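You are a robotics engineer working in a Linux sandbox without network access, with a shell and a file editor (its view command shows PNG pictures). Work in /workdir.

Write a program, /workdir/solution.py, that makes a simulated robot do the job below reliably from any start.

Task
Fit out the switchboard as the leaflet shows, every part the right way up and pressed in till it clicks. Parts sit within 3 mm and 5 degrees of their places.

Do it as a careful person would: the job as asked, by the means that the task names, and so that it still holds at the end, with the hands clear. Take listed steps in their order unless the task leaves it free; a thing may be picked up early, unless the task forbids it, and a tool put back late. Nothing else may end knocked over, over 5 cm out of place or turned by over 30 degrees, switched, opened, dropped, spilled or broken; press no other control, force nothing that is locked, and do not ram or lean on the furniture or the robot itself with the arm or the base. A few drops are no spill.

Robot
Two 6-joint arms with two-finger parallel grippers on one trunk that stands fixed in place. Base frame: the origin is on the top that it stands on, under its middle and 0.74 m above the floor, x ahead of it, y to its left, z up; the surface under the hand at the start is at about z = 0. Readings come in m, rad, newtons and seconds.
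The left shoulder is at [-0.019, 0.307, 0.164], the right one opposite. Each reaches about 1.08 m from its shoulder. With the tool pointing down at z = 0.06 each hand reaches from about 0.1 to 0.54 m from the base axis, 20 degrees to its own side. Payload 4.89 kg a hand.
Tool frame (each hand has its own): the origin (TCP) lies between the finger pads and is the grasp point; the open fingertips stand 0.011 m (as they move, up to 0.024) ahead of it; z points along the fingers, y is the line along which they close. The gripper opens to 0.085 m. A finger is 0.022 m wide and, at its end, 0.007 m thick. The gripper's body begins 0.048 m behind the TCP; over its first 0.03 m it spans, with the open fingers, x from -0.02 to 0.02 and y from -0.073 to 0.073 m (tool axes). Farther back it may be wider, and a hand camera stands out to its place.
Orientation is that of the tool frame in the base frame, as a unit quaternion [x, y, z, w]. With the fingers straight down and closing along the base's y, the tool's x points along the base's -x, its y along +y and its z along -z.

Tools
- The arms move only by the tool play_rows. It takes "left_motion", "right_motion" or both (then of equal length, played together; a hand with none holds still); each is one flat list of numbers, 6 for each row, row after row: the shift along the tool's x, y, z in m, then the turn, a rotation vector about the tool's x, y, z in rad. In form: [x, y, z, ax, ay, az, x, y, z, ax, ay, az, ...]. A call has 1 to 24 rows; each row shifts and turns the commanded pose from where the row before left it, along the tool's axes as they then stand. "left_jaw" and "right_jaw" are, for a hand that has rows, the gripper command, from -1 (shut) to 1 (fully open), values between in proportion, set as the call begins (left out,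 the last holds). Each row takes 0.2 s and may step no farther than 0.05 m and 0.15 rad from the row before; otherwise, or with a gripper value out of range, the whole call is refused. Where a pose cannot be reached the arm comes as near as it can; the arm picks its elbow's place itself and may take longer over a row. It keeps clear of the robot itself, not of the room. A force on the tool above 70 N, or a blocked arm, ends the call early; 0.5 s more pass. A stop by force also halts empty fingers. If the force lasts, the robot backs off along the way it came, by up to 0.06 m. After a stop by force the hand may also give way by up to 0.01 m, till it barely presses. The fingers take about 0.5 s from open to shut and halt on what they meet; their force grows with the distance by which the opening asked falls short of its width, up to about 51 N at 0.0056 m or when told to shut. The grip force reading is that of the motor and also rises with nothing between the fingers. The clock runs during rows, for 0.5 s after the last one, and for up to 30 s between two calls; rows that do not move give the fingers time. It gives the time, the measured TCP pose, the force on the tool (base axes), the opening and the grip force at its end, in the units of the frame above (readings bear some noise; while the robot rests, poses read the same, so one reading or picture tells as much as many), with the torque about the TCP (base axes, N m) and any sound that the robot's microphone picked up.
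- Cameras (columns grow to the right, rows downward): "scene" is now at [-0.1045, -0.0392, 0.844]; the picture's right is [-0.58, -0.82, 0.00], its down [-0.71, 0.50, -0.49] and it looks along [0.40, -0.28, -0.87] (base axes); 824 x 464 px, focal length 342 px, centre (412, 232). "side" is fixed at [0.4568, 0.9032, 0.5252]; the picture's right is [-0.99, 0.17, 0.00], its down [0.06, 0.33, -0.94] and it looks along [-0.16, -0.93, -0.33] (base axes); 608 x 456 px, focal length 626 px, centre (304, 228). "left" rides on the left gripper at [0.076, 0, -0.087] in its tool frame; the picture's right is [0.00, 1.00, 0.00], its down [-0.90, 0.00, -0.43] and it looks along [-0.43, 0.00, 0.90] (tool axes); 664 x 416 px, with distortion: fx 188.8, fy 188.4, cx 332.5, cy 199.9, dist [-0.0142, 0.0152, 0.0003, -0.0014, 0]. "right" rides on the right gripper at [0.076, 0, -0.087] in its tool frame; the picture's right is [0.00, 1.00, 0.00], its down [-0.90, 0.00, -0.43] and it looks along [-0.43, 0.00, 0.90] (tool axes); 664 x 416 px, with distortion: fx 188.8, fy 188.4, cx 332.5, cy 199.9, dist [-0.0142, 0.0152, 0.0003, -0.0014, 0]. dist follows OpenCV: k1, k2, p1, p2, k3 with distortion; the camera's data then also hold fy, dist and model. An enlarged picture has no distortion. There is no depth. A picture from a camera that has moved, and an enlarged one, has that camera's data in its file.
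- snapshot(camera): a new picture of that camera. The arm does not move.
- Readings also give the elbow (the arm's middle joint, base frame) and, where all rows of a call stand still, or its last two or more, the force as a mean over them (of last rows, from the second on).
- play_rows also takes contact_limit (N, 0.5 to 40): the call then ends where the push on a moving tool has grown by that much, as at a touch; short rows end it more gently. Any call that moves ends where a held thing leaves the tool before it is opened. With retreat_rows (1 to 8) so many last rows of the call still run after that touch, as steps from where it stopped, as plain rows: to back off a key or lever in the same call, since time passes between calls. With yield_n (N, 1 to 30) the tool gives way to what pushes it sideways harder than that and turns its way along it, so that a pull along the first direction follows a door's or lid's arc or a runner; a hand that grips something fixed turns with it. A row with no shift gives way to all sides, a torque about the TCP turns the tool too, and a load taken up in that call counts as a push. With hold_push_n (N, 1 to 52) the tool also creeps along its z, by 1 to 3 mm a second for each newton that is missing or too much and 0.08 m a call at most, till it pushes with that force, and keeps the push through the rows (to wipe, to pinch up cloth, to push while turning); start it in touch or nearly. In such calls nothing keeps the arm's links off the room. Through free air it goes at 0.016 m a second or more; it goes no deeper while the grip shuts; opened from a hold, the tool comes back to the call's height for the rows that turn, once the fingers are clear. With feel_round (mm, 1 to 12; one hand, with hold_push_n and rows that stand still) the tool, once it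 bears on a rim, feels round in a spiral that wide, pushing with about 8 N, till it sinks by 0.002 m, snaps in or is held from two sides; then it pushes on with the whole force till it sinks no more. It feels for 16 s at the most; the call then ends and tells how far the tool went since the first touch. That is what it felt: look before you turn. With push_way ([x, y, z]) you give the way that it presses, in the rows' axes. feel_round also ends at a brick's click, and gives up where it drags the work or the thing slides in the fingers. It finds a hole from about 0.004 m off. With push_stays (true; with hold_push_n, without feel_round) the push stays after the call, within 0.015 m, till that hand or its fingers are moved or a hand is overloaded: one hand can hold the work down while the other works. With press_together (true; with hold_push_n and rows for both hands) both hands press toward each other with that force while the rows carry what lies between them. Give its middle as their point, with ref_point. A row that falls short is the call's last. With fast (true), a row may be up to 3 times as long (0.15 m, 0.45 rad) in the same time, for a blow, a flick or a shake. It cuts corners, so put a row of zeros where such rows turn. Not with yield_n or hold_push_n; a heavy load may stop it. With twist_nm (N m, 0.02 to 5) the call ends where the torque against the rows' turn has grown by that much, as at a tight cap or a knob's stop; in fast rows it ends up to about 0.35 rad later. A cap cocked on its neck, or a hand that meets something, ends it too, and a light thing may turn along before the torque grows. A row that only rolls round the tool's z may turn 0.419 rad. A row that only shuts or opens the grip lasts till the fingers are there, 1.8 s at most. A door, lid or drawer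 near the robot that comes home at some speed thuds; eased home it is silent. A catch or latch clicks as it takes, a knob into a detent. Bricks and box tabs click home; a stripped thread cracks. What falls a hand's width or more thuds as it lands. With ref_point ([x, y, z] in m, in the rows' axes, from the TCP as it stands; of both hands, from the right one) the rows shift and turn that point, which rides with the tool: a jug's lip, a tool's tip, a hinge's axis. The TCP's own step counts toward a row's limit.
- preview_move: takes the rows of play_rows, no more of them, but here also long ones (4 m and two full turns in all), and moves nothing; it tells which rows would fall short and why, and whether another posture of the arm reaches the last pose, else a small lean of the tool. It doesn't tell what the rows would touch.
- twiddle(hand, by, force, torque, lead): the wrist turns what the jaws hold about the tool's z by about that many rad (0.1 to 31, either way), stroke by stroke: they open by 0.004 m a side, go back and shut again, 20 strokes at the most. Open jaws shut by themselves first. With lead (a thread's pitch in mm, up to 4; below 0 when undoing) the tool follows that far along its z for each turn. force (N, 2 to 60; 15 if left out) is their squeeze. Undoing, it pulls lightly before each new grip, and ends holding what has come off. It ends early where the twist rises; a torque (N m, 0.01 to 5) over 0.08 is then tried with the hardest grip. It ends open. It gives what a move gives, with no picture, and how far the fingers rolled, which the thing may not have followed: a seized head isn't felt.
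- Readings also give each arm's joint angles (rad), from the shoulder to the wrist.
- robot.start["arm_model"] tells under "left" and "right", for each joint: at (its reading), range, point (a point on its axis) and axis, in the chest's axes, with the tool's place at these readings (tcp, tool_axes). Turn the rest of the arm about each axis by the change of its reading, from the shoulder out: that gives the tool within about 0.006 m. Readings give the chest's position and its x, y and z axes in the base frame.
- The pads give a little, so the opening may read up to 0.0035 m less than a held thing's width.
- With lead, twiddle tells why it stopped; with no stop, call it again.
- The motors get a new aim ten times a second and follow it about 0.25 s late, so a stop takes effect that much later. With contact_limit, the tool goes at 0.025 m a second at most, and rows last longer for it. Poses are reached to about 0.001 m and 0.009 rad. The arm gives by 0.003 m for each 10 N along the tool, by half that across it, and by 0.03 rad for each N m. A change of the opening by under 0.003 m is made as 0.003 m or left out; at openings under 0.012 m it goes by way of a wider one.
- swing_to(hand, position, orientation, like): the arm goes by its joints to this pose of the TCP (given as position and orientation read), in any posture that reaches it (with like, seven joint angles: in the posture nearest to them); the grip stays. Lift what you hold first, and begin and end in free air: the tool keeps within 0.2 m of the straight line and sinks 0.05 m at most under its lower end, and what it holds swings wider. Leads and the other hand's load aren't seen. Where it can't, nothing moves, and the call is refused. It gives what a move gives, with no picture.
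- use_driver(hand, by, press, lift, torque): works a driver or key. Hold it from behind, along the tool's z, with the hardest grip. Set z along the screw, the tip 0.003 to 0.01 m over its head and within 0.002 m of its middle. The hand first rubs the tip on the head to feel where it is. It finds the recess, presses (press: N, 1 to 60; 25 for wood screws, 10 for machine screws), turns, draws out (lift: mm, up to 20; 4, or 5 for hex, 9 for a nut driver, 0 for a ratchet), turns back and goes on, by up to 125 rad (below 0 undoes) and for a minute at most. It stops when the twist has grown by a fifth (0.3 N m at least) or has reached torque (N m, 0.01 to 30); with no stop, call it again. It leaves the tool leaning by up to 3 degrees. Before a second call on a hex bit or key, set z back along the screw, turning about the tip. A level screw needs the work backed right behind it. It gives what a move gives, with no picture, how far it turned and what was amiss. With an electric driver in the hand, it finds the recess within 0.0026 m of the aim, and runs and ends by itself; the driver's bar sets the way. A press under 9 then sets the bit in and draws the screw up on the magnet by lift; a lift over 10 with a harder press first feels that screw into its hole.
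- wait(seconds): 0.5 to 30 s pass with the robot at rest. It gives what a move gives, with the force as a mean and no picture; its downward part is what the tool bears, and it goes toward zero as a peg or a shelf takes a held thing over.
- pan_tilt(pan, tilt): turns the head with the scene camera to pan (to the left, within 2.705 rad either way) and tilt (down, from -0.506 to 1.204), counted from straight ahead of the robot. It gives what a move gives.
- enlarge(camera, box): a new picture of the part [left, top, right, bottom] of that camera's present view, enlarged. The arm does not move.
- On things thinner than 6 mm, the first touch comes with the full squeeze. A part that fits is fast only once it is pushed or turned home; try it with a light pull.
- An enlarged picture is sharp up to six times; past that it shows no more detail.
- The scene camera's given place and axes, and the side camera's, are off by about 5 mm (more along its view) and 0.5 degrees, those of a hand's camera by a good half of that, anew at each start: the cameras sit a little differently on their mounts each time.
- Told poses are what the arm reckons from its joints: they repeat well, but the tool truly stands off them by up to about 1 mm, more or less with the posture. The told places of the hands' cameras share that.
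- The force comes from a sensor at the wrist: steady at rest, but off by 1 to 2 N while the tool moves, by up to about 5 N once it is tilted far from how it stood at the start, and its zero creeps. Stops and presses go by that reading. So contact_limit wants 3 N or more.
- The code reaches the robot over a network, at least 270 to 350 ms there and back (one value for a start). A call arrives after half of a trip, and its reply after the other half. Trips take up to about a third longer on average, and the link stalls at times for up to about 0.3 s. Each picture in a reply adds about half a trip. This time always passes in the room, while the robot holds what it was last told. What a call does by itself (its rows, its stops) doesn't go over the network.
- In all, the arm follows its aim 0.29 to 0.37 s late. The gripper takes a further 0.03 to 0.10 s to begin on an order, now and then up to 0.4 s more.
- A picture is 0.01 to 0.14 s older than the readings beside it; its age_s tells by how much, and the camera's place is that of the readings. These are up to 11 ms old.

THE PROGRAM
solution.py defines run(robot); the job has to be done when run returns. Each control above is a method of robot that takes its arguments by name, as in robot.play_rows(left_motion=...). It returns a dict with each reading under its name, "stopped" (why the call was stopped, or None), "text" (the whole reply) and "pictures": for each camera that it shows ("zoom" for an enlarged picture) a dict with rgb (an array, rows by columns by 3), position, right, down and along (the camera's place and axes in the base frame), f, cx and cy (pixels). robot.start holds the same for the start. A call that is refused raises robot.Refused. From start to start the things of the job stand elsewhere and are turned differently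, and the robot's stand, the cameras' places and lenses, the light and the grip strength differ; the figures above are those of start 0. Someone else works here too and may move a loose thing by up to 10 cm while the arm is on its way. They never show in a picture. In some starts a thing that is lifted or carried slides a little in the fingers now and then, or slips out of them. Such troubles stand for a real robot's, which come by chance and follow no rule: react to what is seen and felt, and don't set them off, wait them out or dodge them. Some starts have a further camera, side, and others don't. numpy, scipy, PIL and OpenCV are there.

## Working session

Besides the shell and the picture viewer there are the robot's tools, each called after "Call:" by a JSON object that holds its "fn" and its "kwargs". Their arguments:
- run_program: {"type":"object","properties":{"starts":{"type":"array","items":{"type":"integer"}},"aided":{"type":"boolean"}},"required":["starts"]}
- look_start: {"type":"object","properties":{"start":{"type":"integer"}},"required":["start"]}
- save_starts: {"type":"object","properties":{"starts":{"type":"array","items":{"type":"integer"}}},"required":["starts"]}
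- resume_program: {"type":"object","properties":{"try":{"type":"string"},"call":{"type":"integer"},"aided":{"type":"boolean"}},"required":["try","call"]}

Start 0 reads:
time: 0.0
left_position: [0.5538, -0.0905, 0.2667]
left_orientation: [0.0, 1.0, 0.0, 0.0]
left_ft_force: [0.0, 0.0, 0.0]
left_torque: [0.0, 0.0, 0.0]
left_opening: 0.0851
left_grasp_force: 0.1
left_joint angles: [0.613, 0.506, 0.0, 1.133, 1.639, 1.571, 0.613]
left_elbow: [0.2249, 0.2959, 0.5361]
right_position: [0.167, -0.8074, 0.3199]
right_orientation: [0.0, 1.0, 0.0, 0.0]
right_ft_force: [0.0, 0.0, 0.0]
right_torque: [0.0, 0.0, 0.0]
right_opening: 0.0851
right_grasp_force: 0.1
right_joint angles: [-1.642, -0.269, 0.0, 1.871, 1.602, 1.571, -1.641]
right_elbow: [0.0749, -0.308, 0.5739]
chest position: [-0.0001, -0.0, 0.1641]
chest axes: [[1.0, 0.0, 0.0], [0.0, 1.0, 0.0], [0.0, 0.0, 1.0]]
head pan, tilt: [-0.614, 1.054]
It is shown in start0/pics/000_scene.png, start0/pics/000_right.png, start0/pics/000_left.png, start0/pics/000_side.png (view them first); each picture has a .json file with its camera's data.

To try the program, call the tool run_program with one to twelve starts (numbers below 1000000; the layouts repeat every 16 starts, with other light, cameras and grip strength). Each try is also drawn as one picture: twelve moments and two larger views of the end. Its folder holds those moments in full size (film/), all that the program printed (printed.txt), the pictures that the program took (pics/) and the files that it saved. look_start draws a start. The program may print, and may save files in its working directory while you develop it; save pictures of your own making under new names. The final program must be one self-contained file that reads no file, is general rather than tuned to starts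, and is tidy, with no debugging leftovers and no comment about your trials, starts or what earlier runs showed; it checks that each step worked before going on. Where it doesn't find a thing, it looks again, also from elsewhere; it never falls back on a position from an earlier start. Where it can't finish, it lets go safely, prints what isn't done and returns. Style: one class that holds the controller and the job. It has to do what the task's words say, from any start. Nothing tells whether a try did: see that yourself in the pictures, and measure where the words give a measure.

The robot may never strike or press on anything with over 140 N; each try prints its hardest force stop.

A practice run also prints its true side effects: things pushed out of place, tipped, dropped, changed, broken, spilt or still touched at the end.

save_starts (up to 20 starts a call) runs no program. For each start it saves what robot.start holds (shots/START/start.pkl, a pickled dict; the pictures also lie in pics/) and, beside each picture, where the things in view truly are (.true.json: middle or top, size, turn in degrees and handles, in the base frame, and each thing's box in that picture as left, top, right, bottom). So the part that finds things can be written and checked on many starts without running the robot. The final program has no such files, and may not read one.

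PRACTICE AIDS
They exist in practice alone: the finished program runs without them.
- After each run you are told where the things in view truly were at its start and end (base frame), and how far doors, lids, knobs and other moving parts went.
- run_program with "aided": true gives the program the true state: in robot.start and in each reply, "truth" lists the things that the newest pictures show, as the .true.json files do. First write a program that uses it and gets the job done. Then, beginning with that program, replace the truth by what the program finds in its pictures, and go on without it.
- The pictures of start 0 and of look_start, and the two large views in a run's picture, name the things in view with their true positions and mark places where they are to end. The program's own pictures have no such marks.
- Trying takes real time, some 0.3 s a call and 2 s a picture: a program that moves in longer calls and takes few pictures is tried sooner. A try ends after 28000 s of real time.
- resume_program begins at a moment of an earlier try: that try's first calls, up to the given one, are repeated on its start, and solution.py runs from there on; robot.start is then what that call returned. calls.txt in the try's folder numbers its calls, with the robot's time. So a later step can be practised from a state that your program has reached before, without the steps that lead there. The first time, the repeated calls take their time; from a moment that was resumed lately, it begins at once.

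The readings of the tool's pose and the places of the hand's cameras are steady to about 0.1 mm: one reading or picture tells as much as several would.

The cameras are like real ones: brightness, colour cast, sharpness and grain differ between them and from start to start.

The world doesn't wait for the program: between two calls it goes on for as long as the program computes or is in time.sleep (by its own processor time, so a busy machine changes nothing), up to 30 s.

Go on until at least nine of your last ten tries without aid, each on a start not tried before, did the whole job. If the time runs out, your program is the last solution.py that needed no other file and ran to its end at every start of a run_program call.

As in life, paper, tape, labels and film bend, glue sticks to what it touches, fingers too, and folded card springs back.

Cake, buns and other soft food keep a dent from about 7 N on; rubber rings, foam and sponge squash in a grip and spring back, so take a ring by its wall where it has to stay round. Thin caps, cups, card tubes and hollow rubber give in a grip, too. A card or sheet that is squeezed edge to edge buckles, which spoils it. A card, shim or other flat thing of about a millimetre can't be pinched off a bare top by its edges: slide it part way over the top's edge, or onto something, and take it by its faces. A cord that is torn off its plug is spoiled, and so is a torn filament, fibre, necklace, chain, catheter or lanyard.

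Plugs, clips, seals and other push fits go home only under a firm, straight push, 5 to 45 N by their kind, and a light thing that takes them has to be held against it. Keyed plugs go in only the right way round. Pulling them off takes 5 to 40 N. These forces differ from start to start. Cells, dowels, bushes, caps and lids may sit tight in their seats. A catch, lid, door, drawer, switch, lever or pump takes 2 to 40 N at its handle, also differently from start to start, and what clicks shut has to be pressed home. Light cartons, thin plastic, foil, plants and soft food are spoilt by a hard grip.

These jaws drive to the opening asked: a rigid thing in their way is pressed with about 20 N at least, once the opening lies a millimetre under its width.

```bash
cd /workdir; ls -laR . | head -50; cat start0/pics/*.json
```

```text
.:
total 16
drwxr-xr-x  4 agent agent 4096 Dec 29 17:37 .
drwxr-xr-x 22 root  root  4096 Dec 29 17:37 ..
drwxr-xr-x  2 agent agent 4096 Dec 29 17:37 pics
drwxr-xr-x  3 agent agent 4096 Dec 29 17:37 start0

./pics:
total 8
drwxr-xr-x 2 agent agent 4096 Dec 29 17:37 .
drwxr-xr-x 4 agent agent 4096 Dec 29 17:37 ..

./start0:
total 12
drwxr-xr-x 3 agent agent 4096 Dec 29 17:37 .
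drwxr-xr-x 4 agent agent 4096 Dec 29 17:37 ..
drwxr-xr-x 2 agent agent 4096 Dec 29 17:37 pics

./start0/pics:
total 1696
drwxr-xr-x 2 agent agent   4096 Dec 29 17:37 .
drwxr-xr-x 3 agent agent   4096 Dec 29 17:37 ..
-rw-r--r-- 1 agent agent    276 Jan  1  1970 000_left.json
-rw-r--r-- 1 agent agent 365283 Jan  1  1970 000_left.png
-rw-r--r-- 1 agent agent    274 Jan  1  1970 000_right.json
-rw-r--r-- 1 agent agent 405311 Jan  1  1970 000_right.png
-rw-r--r-- 1 agent agent    199 Jan  1  1970 000_scene.json
-rw-r--r-- 1 agent agent 498440 Jan  1  1970 000_scene.png
-rw-r--r-- 1 agent agent    198 Jan  1  1970 000_side.json
-rw-r--r-- 1 agent agent 434309 Jan  1  1970 000_side.png
{"position": [0.477, -0.0906, 0.3532], "right": [-0.0006, 1.0, -0.0006], "down": [0.9027, 0.0007, 0.4305], "along": [0.4305, -0.0003, -0.9027], "f": 188.8, "cx": 332.5, "cy": 199.9, "fy": 188.4, "dist": [-0.0142, 0.0152, 0.0003, -0.0014, 0], "model": "radial", "age_s": 0.024}{"position": [0.0901, -0.8078, 0.4069], "right": [0.0004, 1.0, -0.0008], "down": [0.9025, -0.0, 0.4306], "along": [0.4306, -0.0009, -0.9025], "f": 188.8, "cx": 332.5, "cy": 199.9, "fy": 188.4, "dist": [-0.0142, 0.0152, 0.0003, -0.0014, 0], "model": "radial", "age_s": 0.048}{"position": [-0.1045, -0.0392, 0.844], "right": [-0.576, -0.8175, 0.0], "down": [-0.7105, 0.5006, -0.4945], "along": [0.4042, -0.2848, -0.8692], "f": 342.0, "cx": 412.0, "cy": 232.0, "age_s": 0.048}{"position": [0.4568, 0.9032, 0.5252], "right": [-0.9856, 0.1691, 0.0], "down": [0.0565, 0.3297, -0.9424], "along": [-0.1593, -0.9288, -0.3345], "f": 626.4, "cx": 304.0, "cy": 228.0, "age_s": 0.021}
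```

View /workdir/start0/pics/000_scene.png

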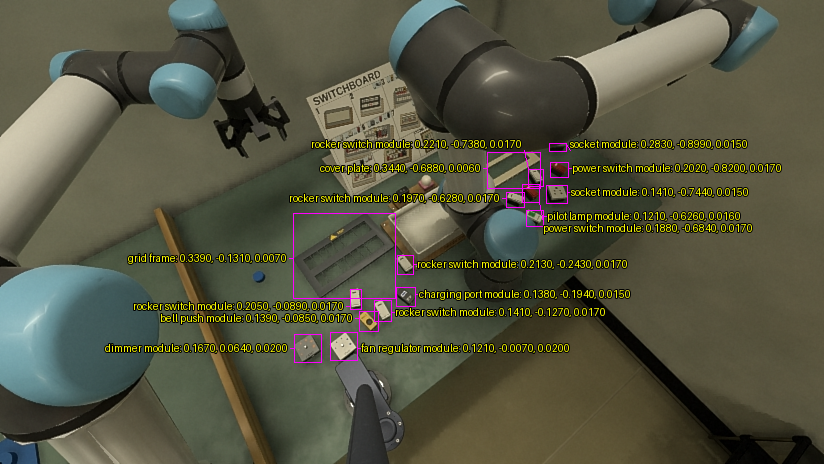

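View /workdir/start0/pics/000_right.png

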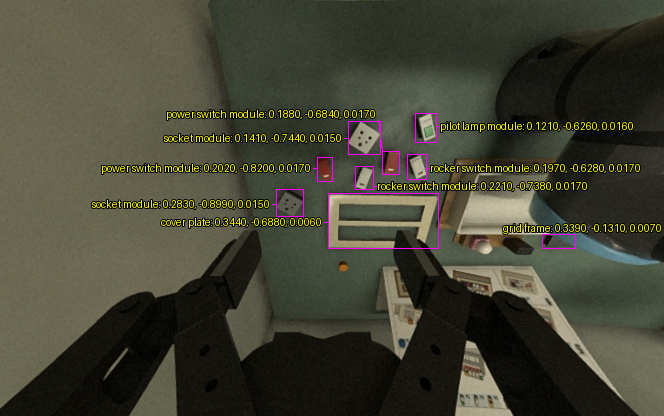

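View /workdir/start0/pics/000_left.png

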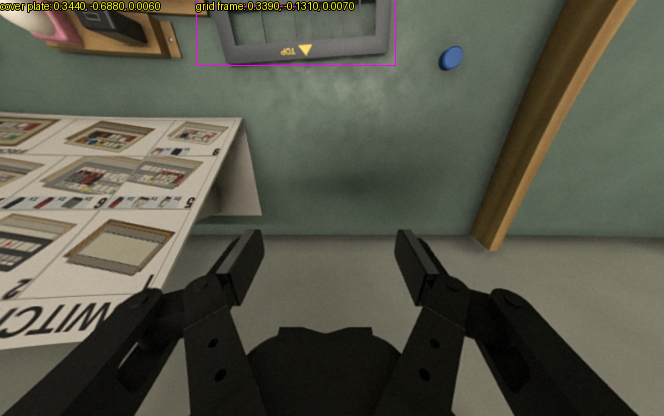

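View /workdir/start0/pics/000_side.png

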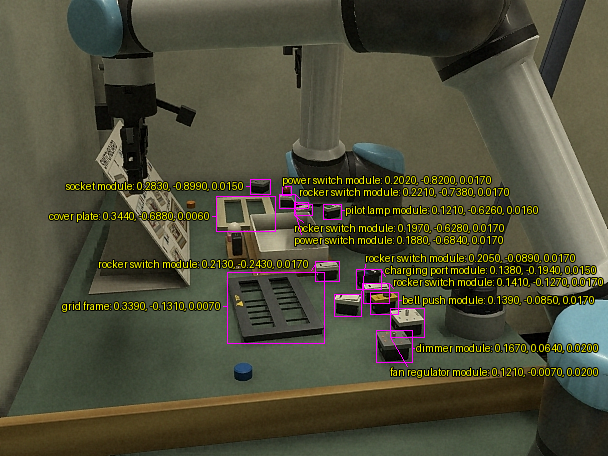

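Call:
{"fn": "save_starts", "kwargs": {"starts": [0,1,2,3,4,5,6,7,8,9,10,11,12,13,14,15]}}

```text
shots/0: start.pkl, pics/000_scene.true.json, pics/000_right.true.json, pics/000_left.true.json, pics/000_side.true.json
shots/1: start.pkl, pics/000_scene.true.json, pics/000_right.true.json, pics/000_left.true.json, pics/000_side.true.json
shots/2: start.pkl, pics/000_scene.true.json, pics/000_right.true.json, pics/000_left.true.json, pics/000_side.true.json
shots/3: start.pkl, pics/000_scene.true.json, pics/000_right.true.json, pics/000_left.true.json, pics/000_side.true.json
shots/4: start.pkl, pics/000_scene.true.json, pics/000_right.true.json, pics/000_left.true.json, pics/000_side.true.json
shots/5: start.pkl, pics/000_scene.true.json, pics/000_right.true.json, pics/000_left.true.json, pics/000_side.true.json
shots/6: start.pkl, pics/000_scene.true.json, pics/000_right.true.json, pics/000_left.true.json, pics/000_side.true.json
shots/7: start.pkl, pics/000_scene.true.json, pics/000_right.true.json, pics/000_left.true.json, pics/000_side.true.json
shots/8: start.pkl, pics/000_scene.true.json, pics/000_right.true.json, pics/000_left.true.json, pics/000_side.true.json
shots/9: start.pkl, pics/000_scene.true.json, pics/000_right.true.json, pics/000_left.true.json, pics/000_side.true.json
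shots/10: start.pkl, pics/000_scene.true.json, pics/000_right.true.json, pics/000_left.true.json, pics/000_side.true.json
shots/11: start.pkl, pics/000_scene.true.json, pics/000_right.true.json, pics/000_left.true.json, pics/000_side.true.json
shots/12: start.pkl, pics/000_scene.true.json, pics/000_right.true.json, pics/000_left.true.json, pics/000_side.true.json
shots/13: start.pkl, pics/000_scene.true.json, pics/000_right.true.json, pics/000_left.true.json, pics/000_side.true.json
shots/14: start.pkl, pics/000_scene.true.json, pics/000_right.true.json, pics/000_left.true.json, pics/000_side.true.json
shots/15: start.pkl, pics/000_scene.true.json, pics/000_right.true.json, pics/000_left.true.json, pics/000_side.true.json
```

```bash
cd /workdir; nproc; free -g; python3 -V; python3 -c "
import cv2, scipy, numpy, PIL; print(cv2.__version__, scipy.__version__, numpy.__version__, PIL.__version__)"; pip list 2>/dev/null
```

```text
2
               total        used        free      shared  buff/cache   available
Mem:               3           0           3           0           0           3
Swap:              0           0           0
Python 3.13.15
4.12.0 1.16.1 2.3.5 12.3.0
```

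```bash
cd /workdir; ls shots/0 shots/0/pics; cat shots/0/pics/000_scene.true.json; echo; cat shots/0/pics/000_right.true.json | head -c 1500; python3 -c "
import pickle
s=pickle.load(open('shots/0/start.pkl','rb'))
for k,v in s.items():
    if k=='pictures':
        for c,p in v.items(): print(c,{a:(b.shape if hasattr(b,'shape') else b) for a,b in p.items()})
    else: print(k,v)
"
```

```text
shots/0:
pics
start.pkl

shots/0/pics:
000_left.json
000_left.png
000_left.true.json
000_right.json
000_right.png
000_right.true.json
000_scene.json
000_scene.png
000_scene.true.json
000_side.json
000_side.png
000_side.true.json
{"time_s": 0.0, "things": [{"name": "grid frame", "centre": [0.339, -0.131, 0.007], "size": [0.24, 0.14, 0.014], "yaw": -87.0, "tilt": 0, "foot_top_z": [0.0, 0.014], "box": [293, 213, 395, 298]}, {"name": "pilot lamp module", "centre": [0.121, -0.626, 0.016], "size": [0.022, 0.045, 0.032], "yaw": -66.0, "tilt": 0, "foot_top_z": [0.0, 0.033], "box": [526, 210, 543, 226]}, {"name": "rocker switch module", "centre": [0.213, -0.243, 0.017], "size": [0.022, 0.045, 0.034], "yaw": -90.0, "tilt": 0, "foot_top_z": [0.0, 0.034], "box": [397, 255, 413, 274]}, {"name": "rocker switch module", "centre": [0.221, -0.738, 0.017], "size": [0.022, 0.045, 0.034], "yaw": -107.0, "tilt": 0, "foot_top_z": [0.0, 0.034], "box": [528, 169, 543, 186]}, {"name": "rocker switch module", "centre": [0.141, -0.127, 0.017], "size": [0.022, 0.045, 0.034], "yaw": -95.0, "tilt": 0, "foot_top_z": [0.0, 0.034], "box": [374, 300, 391, 321]}, {"name": "bell push module", "centre": [0.139, -0.085, 0.017], "size": [0.022, 0.045, 0.034], "yaw": -80.0, "tilt": 0, "foot_top_z": [0.0, 0.034], "box": [359, 311, 378, 331]}, {"name": "fan regulator module", "centre": [0.121, -0.007, 0.02], "size": [0.044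, 0.045, 0.04], "yaw": -86.0, "tilt": 0, "foot_top_z": [0.0, 0.04], "box": [330, 332, 357, 360]}, {"name": "dimmer module", "centre": [0.167, 0.064, 0.02], "size": [0.044, 0.045, 0.04], "yaw": -90.0, "tilt": 0, "foot_top_z": [0.0, 0.04], "box": [294, 334, 321, 362]}, {"name": "power switch module", "centre": [0.202, -0.82, 0.017], "size": [0.022, 0.045, 0.034], "yaw": -76.0, "tilt": 0, "foot_top_z": [0.0, 0.034], "box": [550, 162, 568, 177]}, {"name": "socket module", "centre": [0.141, -0.744, 0.015], "size": [0.044, 0.045, 0.03], "yaw": -120.0, "tilt": 0, "foot_top_z": [0.0, 0.03], "box": [546, 185, 567, 203]}, {"name": "rocker switch module", "centre": [0.197, -0.628, 0.017], "size": [0.022, 0.045, 0.034], "yaw": -63.0, "tilt": 0, "foot_top_z": [0.0, 0.034], "box": [506, 192, 524, 207]}, {"name": "rocker switch module", "centre": [0.205, -0.089, 0.017], "size": [0.022, 0.045, 0.034], "yaw": -114.0, "tilt": 0, "foot_top_z": [0.0, 0.034], "box": [350, 289, 361, 309]}, {"name": "charging port module", "centre": [0.138, -0.194, 0.015], "size": [0.022, 0.045, 0.03], "yaw": -74.0, "tilt": 0, "foot_top_z": [0.0, 0.03], "box": [396, 287, 415, 306]}, {"name": "power switch module", "centre": [0.188, -0.684, 0.017], "size": [0.022, 0.045, 0.034], "yaw": -95.0, "tilt": 0, "foot_top_z": [0.0, 0.034], "box": [522, 184, 539, 202]}, {"name": "socket module", "centre": [0.283, -0.899, 0.015], "size": [0.044, 0.045, 0.03], "yaw": -123.0, "tilt": 0, "foot_top_z": [0.0, 0.03], "box": [549, 143, 566, 151]}, {"name": "cover plate", "centre": [0.344, -0.688, 0.006], "size": [0.252, 0.152, 0.012], "yaw": -91.0, "tilt": 0, "foot_top_z": [0.0, 0.012], "box": [487, 152, 540, 188]}]}
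{"time_s": 0.0, "things": [{"name": "grid frame", "centre": [0.339, -0.131, 0.007], "size": [0.24, 0.14, 0.014], "yaw": -87.0, "tilt": 0, "foot_top_z": [0.0, 0.014], "box": [542, 234, 575, 248]}, {"name": "pilot lamp module", "centre": [0.121, -0.626, 0.016], "size": [0.022, 0.045, 0.032], "yaw": -66.0, "tilt": 0, "foot_top_z": [0.0, 0.033], "box": [415, 113, 436, 142]}, {"name": "rocker switch module", "centre": [0.213, -0.243, 0.017], "size": [0.022, 0.045, 0.034], "yaw": -90.0, "tilt": 0, "foot_top_z": [0.0, 0.034]}, {"name": "rocker switch module", "centre": [0.221, -0.738, 0.017], "size": [0.022, 0.045, 0.034], "yaw": -107.0, "tilt": 0, "foot_top_z": [0.0, 0.034], "box": [355, 166, 373, 189]}, {"name": "rocker switch module", "centre": [0.141, -0.127, 0.017], "size": [0.022, 0.045, 0.034], "yaw": -95.0, "tilt": 0, "foot_top_z": [0.0, 0.034]}, {"name": "bell push module", "centre": [0.139, -0.085, 0.017], "size": [0.022, 0.045, 0.034], "yaw": -80.0, "tilt": 0, "foot_top_z": [0.0, 0.034]}, {"name": "fan regulator module", "centre": [0.121, -0.007, 0.02], "size": [0.044, 0.045, 0.04], "yaw": -86.0, "tilt": 0, "foot_top_z": [0.0, 0.04]}, {"name": "dimmer module", "centre": [0.167, 0.064, 0.02], "size": [0.044, 0.045, 0.04], "yaw": -90.0, "tilt": 0, "foot_top_z": [0.0, 0.04]}, {"name": "power switch module", "centre": [0.202, -0.82, 0.017], "size": [0.022, 0.045, 0.034], "yaw": -76.0, "tilt": 0, "foot_top_z": [0.0, 0.034], "box": [317, 157, 332, 181]}, {"name": "socket modulestopped None
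text time: 0.0
left_position: [0.5538, -0.0905, 0.2667]
left_orientation: [0.0, 1.0, 0.0, 0.0]
left_ft_force: [0.0, 0.0, 0.0]
left_torque: [0.0, 0.0, 0.0]
left_opening: 0.0851
left_grasp_force: 0.1
left_joint angles: [0.613, 0.506, 0.0, 1.133, 1.639, 1.571, 0.613]
left_elbow: [0.2249, 0.2959, 0.5361]
right_position: [0.167, -0.8074, 0.3199]
right_orientation: [0.0, 1.0, 0.0, 0.0]
right_ft_force: [0.0, 0.0, 0.0]
right_torque: [0.0, 0.0, 0.0]
right_opening: 0.0851
right_grasp_force: 0.1
right_joint angles: [-1.642, -0.269, 0.0, 1.871, 1.602, 1.571, -1.641]
right_elbow: [0.0749, -0.308, 0.5739]
chest position: [-0.0001, -0.0, 0.1641]
chest axes: [[1.0, 0.0, 0.0], [0.0, 1.0, 0.0], [0.0, 0.0, 1.0]]
head pan, tilt: [-0.614, 1.054]
time 0.0
left_position [0.5538, -0.0905, 0.2667]
left_orientation [0.0, 1.0, 0.0, 0.0]
left_ft_force [0.0, 0.0, 0.0]
left_torque [0.0, 0.0, 0.0]
left_opening 0.0851
left_grasp_force 0.1
left_joint angles [0.613, 0.506, 0.0, 1.133, 1.639, 1.571, 0.613]
left_elbow [0.2249, 0.2959, 0.5361]
right_position [0.167, -0.8074, 0.3199]
right_orientation [0.0, 1.0, 0.0, 0.0]
right_ft_force [0.0, 0.0, 0.0]
right_torque [0.0, 0.0, 0.0]
right_opening 0.0851
right_grasp_force 0.1
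right_joint angles [-1.642, -0.269, 0.0, 1.871, 1.602, 1.571, -1.641]
right_elbow [0.0749, -0.308, 0.5739]
chest position [-0.0001, -0.0, 0.1641]
chest axes [[1.0, 0.0, 0.0], [0.0, 1.0, 0.0], [0.0, 0.0, 1.0]]
head pan, tilt [-0.614, 1.054]
scene {'position': (3,), 'right': (3,), 'down': (3,), 'along': (3,), 'f': 342.0, 'cx': 412.0, 'cy': 232.0, 'age_s': 0.048, 'rgb': (464, 824, 3)}
right {'position': (3,), 'right': (3,), 'down': (3,), 'along': (3,), 'f': 188.8, 'cx': 332.5, 'cy': 199.9, 'fy': 188.4, 'dist': (5,), 'model': 'radial', 'age_s': 0.048, 'rgb': (416, 664, 3)}
left {'position': (3,), 'right': (3,), 'down': (3,), 'along': (3,), 'f': 188.8, 'cx': 332.5, 'cy': 199.9, 'fy': 188.4, 'dist': (5,), 'model': 'radial', 'age_s': 0.024, 'rgb': (416, 664, 3)}
side {'position': (3,), 'right': (3,), 'down': (3,), 'along': (3,), 'f': 626.4, 'cx': 304.0, 'cy': 228.0, 'age_s': 0.021, 'rgb': (456, 608, 3)}
arm_model {'left': {'at': [0.61209, 0.50684, 0.0, 1.13254, 1.63939, 1.57062, 0.61244], 'range': [[-2.96706, 2.96706], [-1.65806, 1.95477], [0.0, 0.0], [0.03491, 2.86234], [-1.15192, 4.76475], [-2.96706, 2.96706], [-3.05433, 3.05433]], 'point': [[0.06, 0.42, 0.0], [-0.0193, 0.3071, 0.0], [-0.0193, 0.3071, 0.0], [0.2248, 0.2957, 0.3716], [0.5449, 0.071, 0.3447], [0.4719, -0.0329, 0.3447], [0.5537, -0.0904, 0.2447]], 'axis': [[0.0, 0.0, -1.0], [0.5746, 0.8184, 0.0], [0.0, 0.0, 0.0], [0.5746, 0.8184, 0.0], [-0.5746, -0.8184, 0.0], [0.8184, -0.5746, 0.0], [0.0001, 0.0002, 1.0]], 'slides': [False, False, False, False, False, False, False], 'tcp': [0.5537, -0.0905, 0.1027], 'tool_axes': [[-1.0, -0.0004, 0.0001], [-0.0004, 1.0, -0.0002], [-0.0001, -0.0002, -1.0]]}, 'right': {'at': [-1.64148, -0.2693, 0.0, 1.87047, 1.60204, 1.57062, -1.64113], 'range': [[-2.96706, 2.96706], [-1.65806, 1.95477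], [0.0, 0.0], [0.03491, 2.86234], [-1.15192, 4.76475], [-2.96706, 2.96706], [-3.05433, 3.05433]], 'point': [[0.06, -0.42, 0.0], [0.1977, -0.4298, 0.0], [0.1977, -0.4298, 0.0], [0.075, -0.3077, 0.4097], [0.0473, -0.6986, 0.3978], [0.174, -0.7075, 0.3978], [0.1669, -0.8074, 0.2978]], 'axis': [[0.0, 0.0, 1.0], [0.9975, -0.0707, 0.0], [0.0, 0.0, 0.0], [0.9975, -0.0707, 0.0], [-0.9975, 0.0707, 0.0], [0.0707, 0.9975, -0.0008], [0.0002, -0.0008, -1.0]], 'slides': [False, False, False, False, False, False, False], 'tcp': [0.1669, -0.8075, 0.1558], 'tool_axes': [[-1.0, 0.0005, -0.0002], [0.0005, 1.0, -0.0008], [0.0002, -0.0008, -1.0]]}}
```

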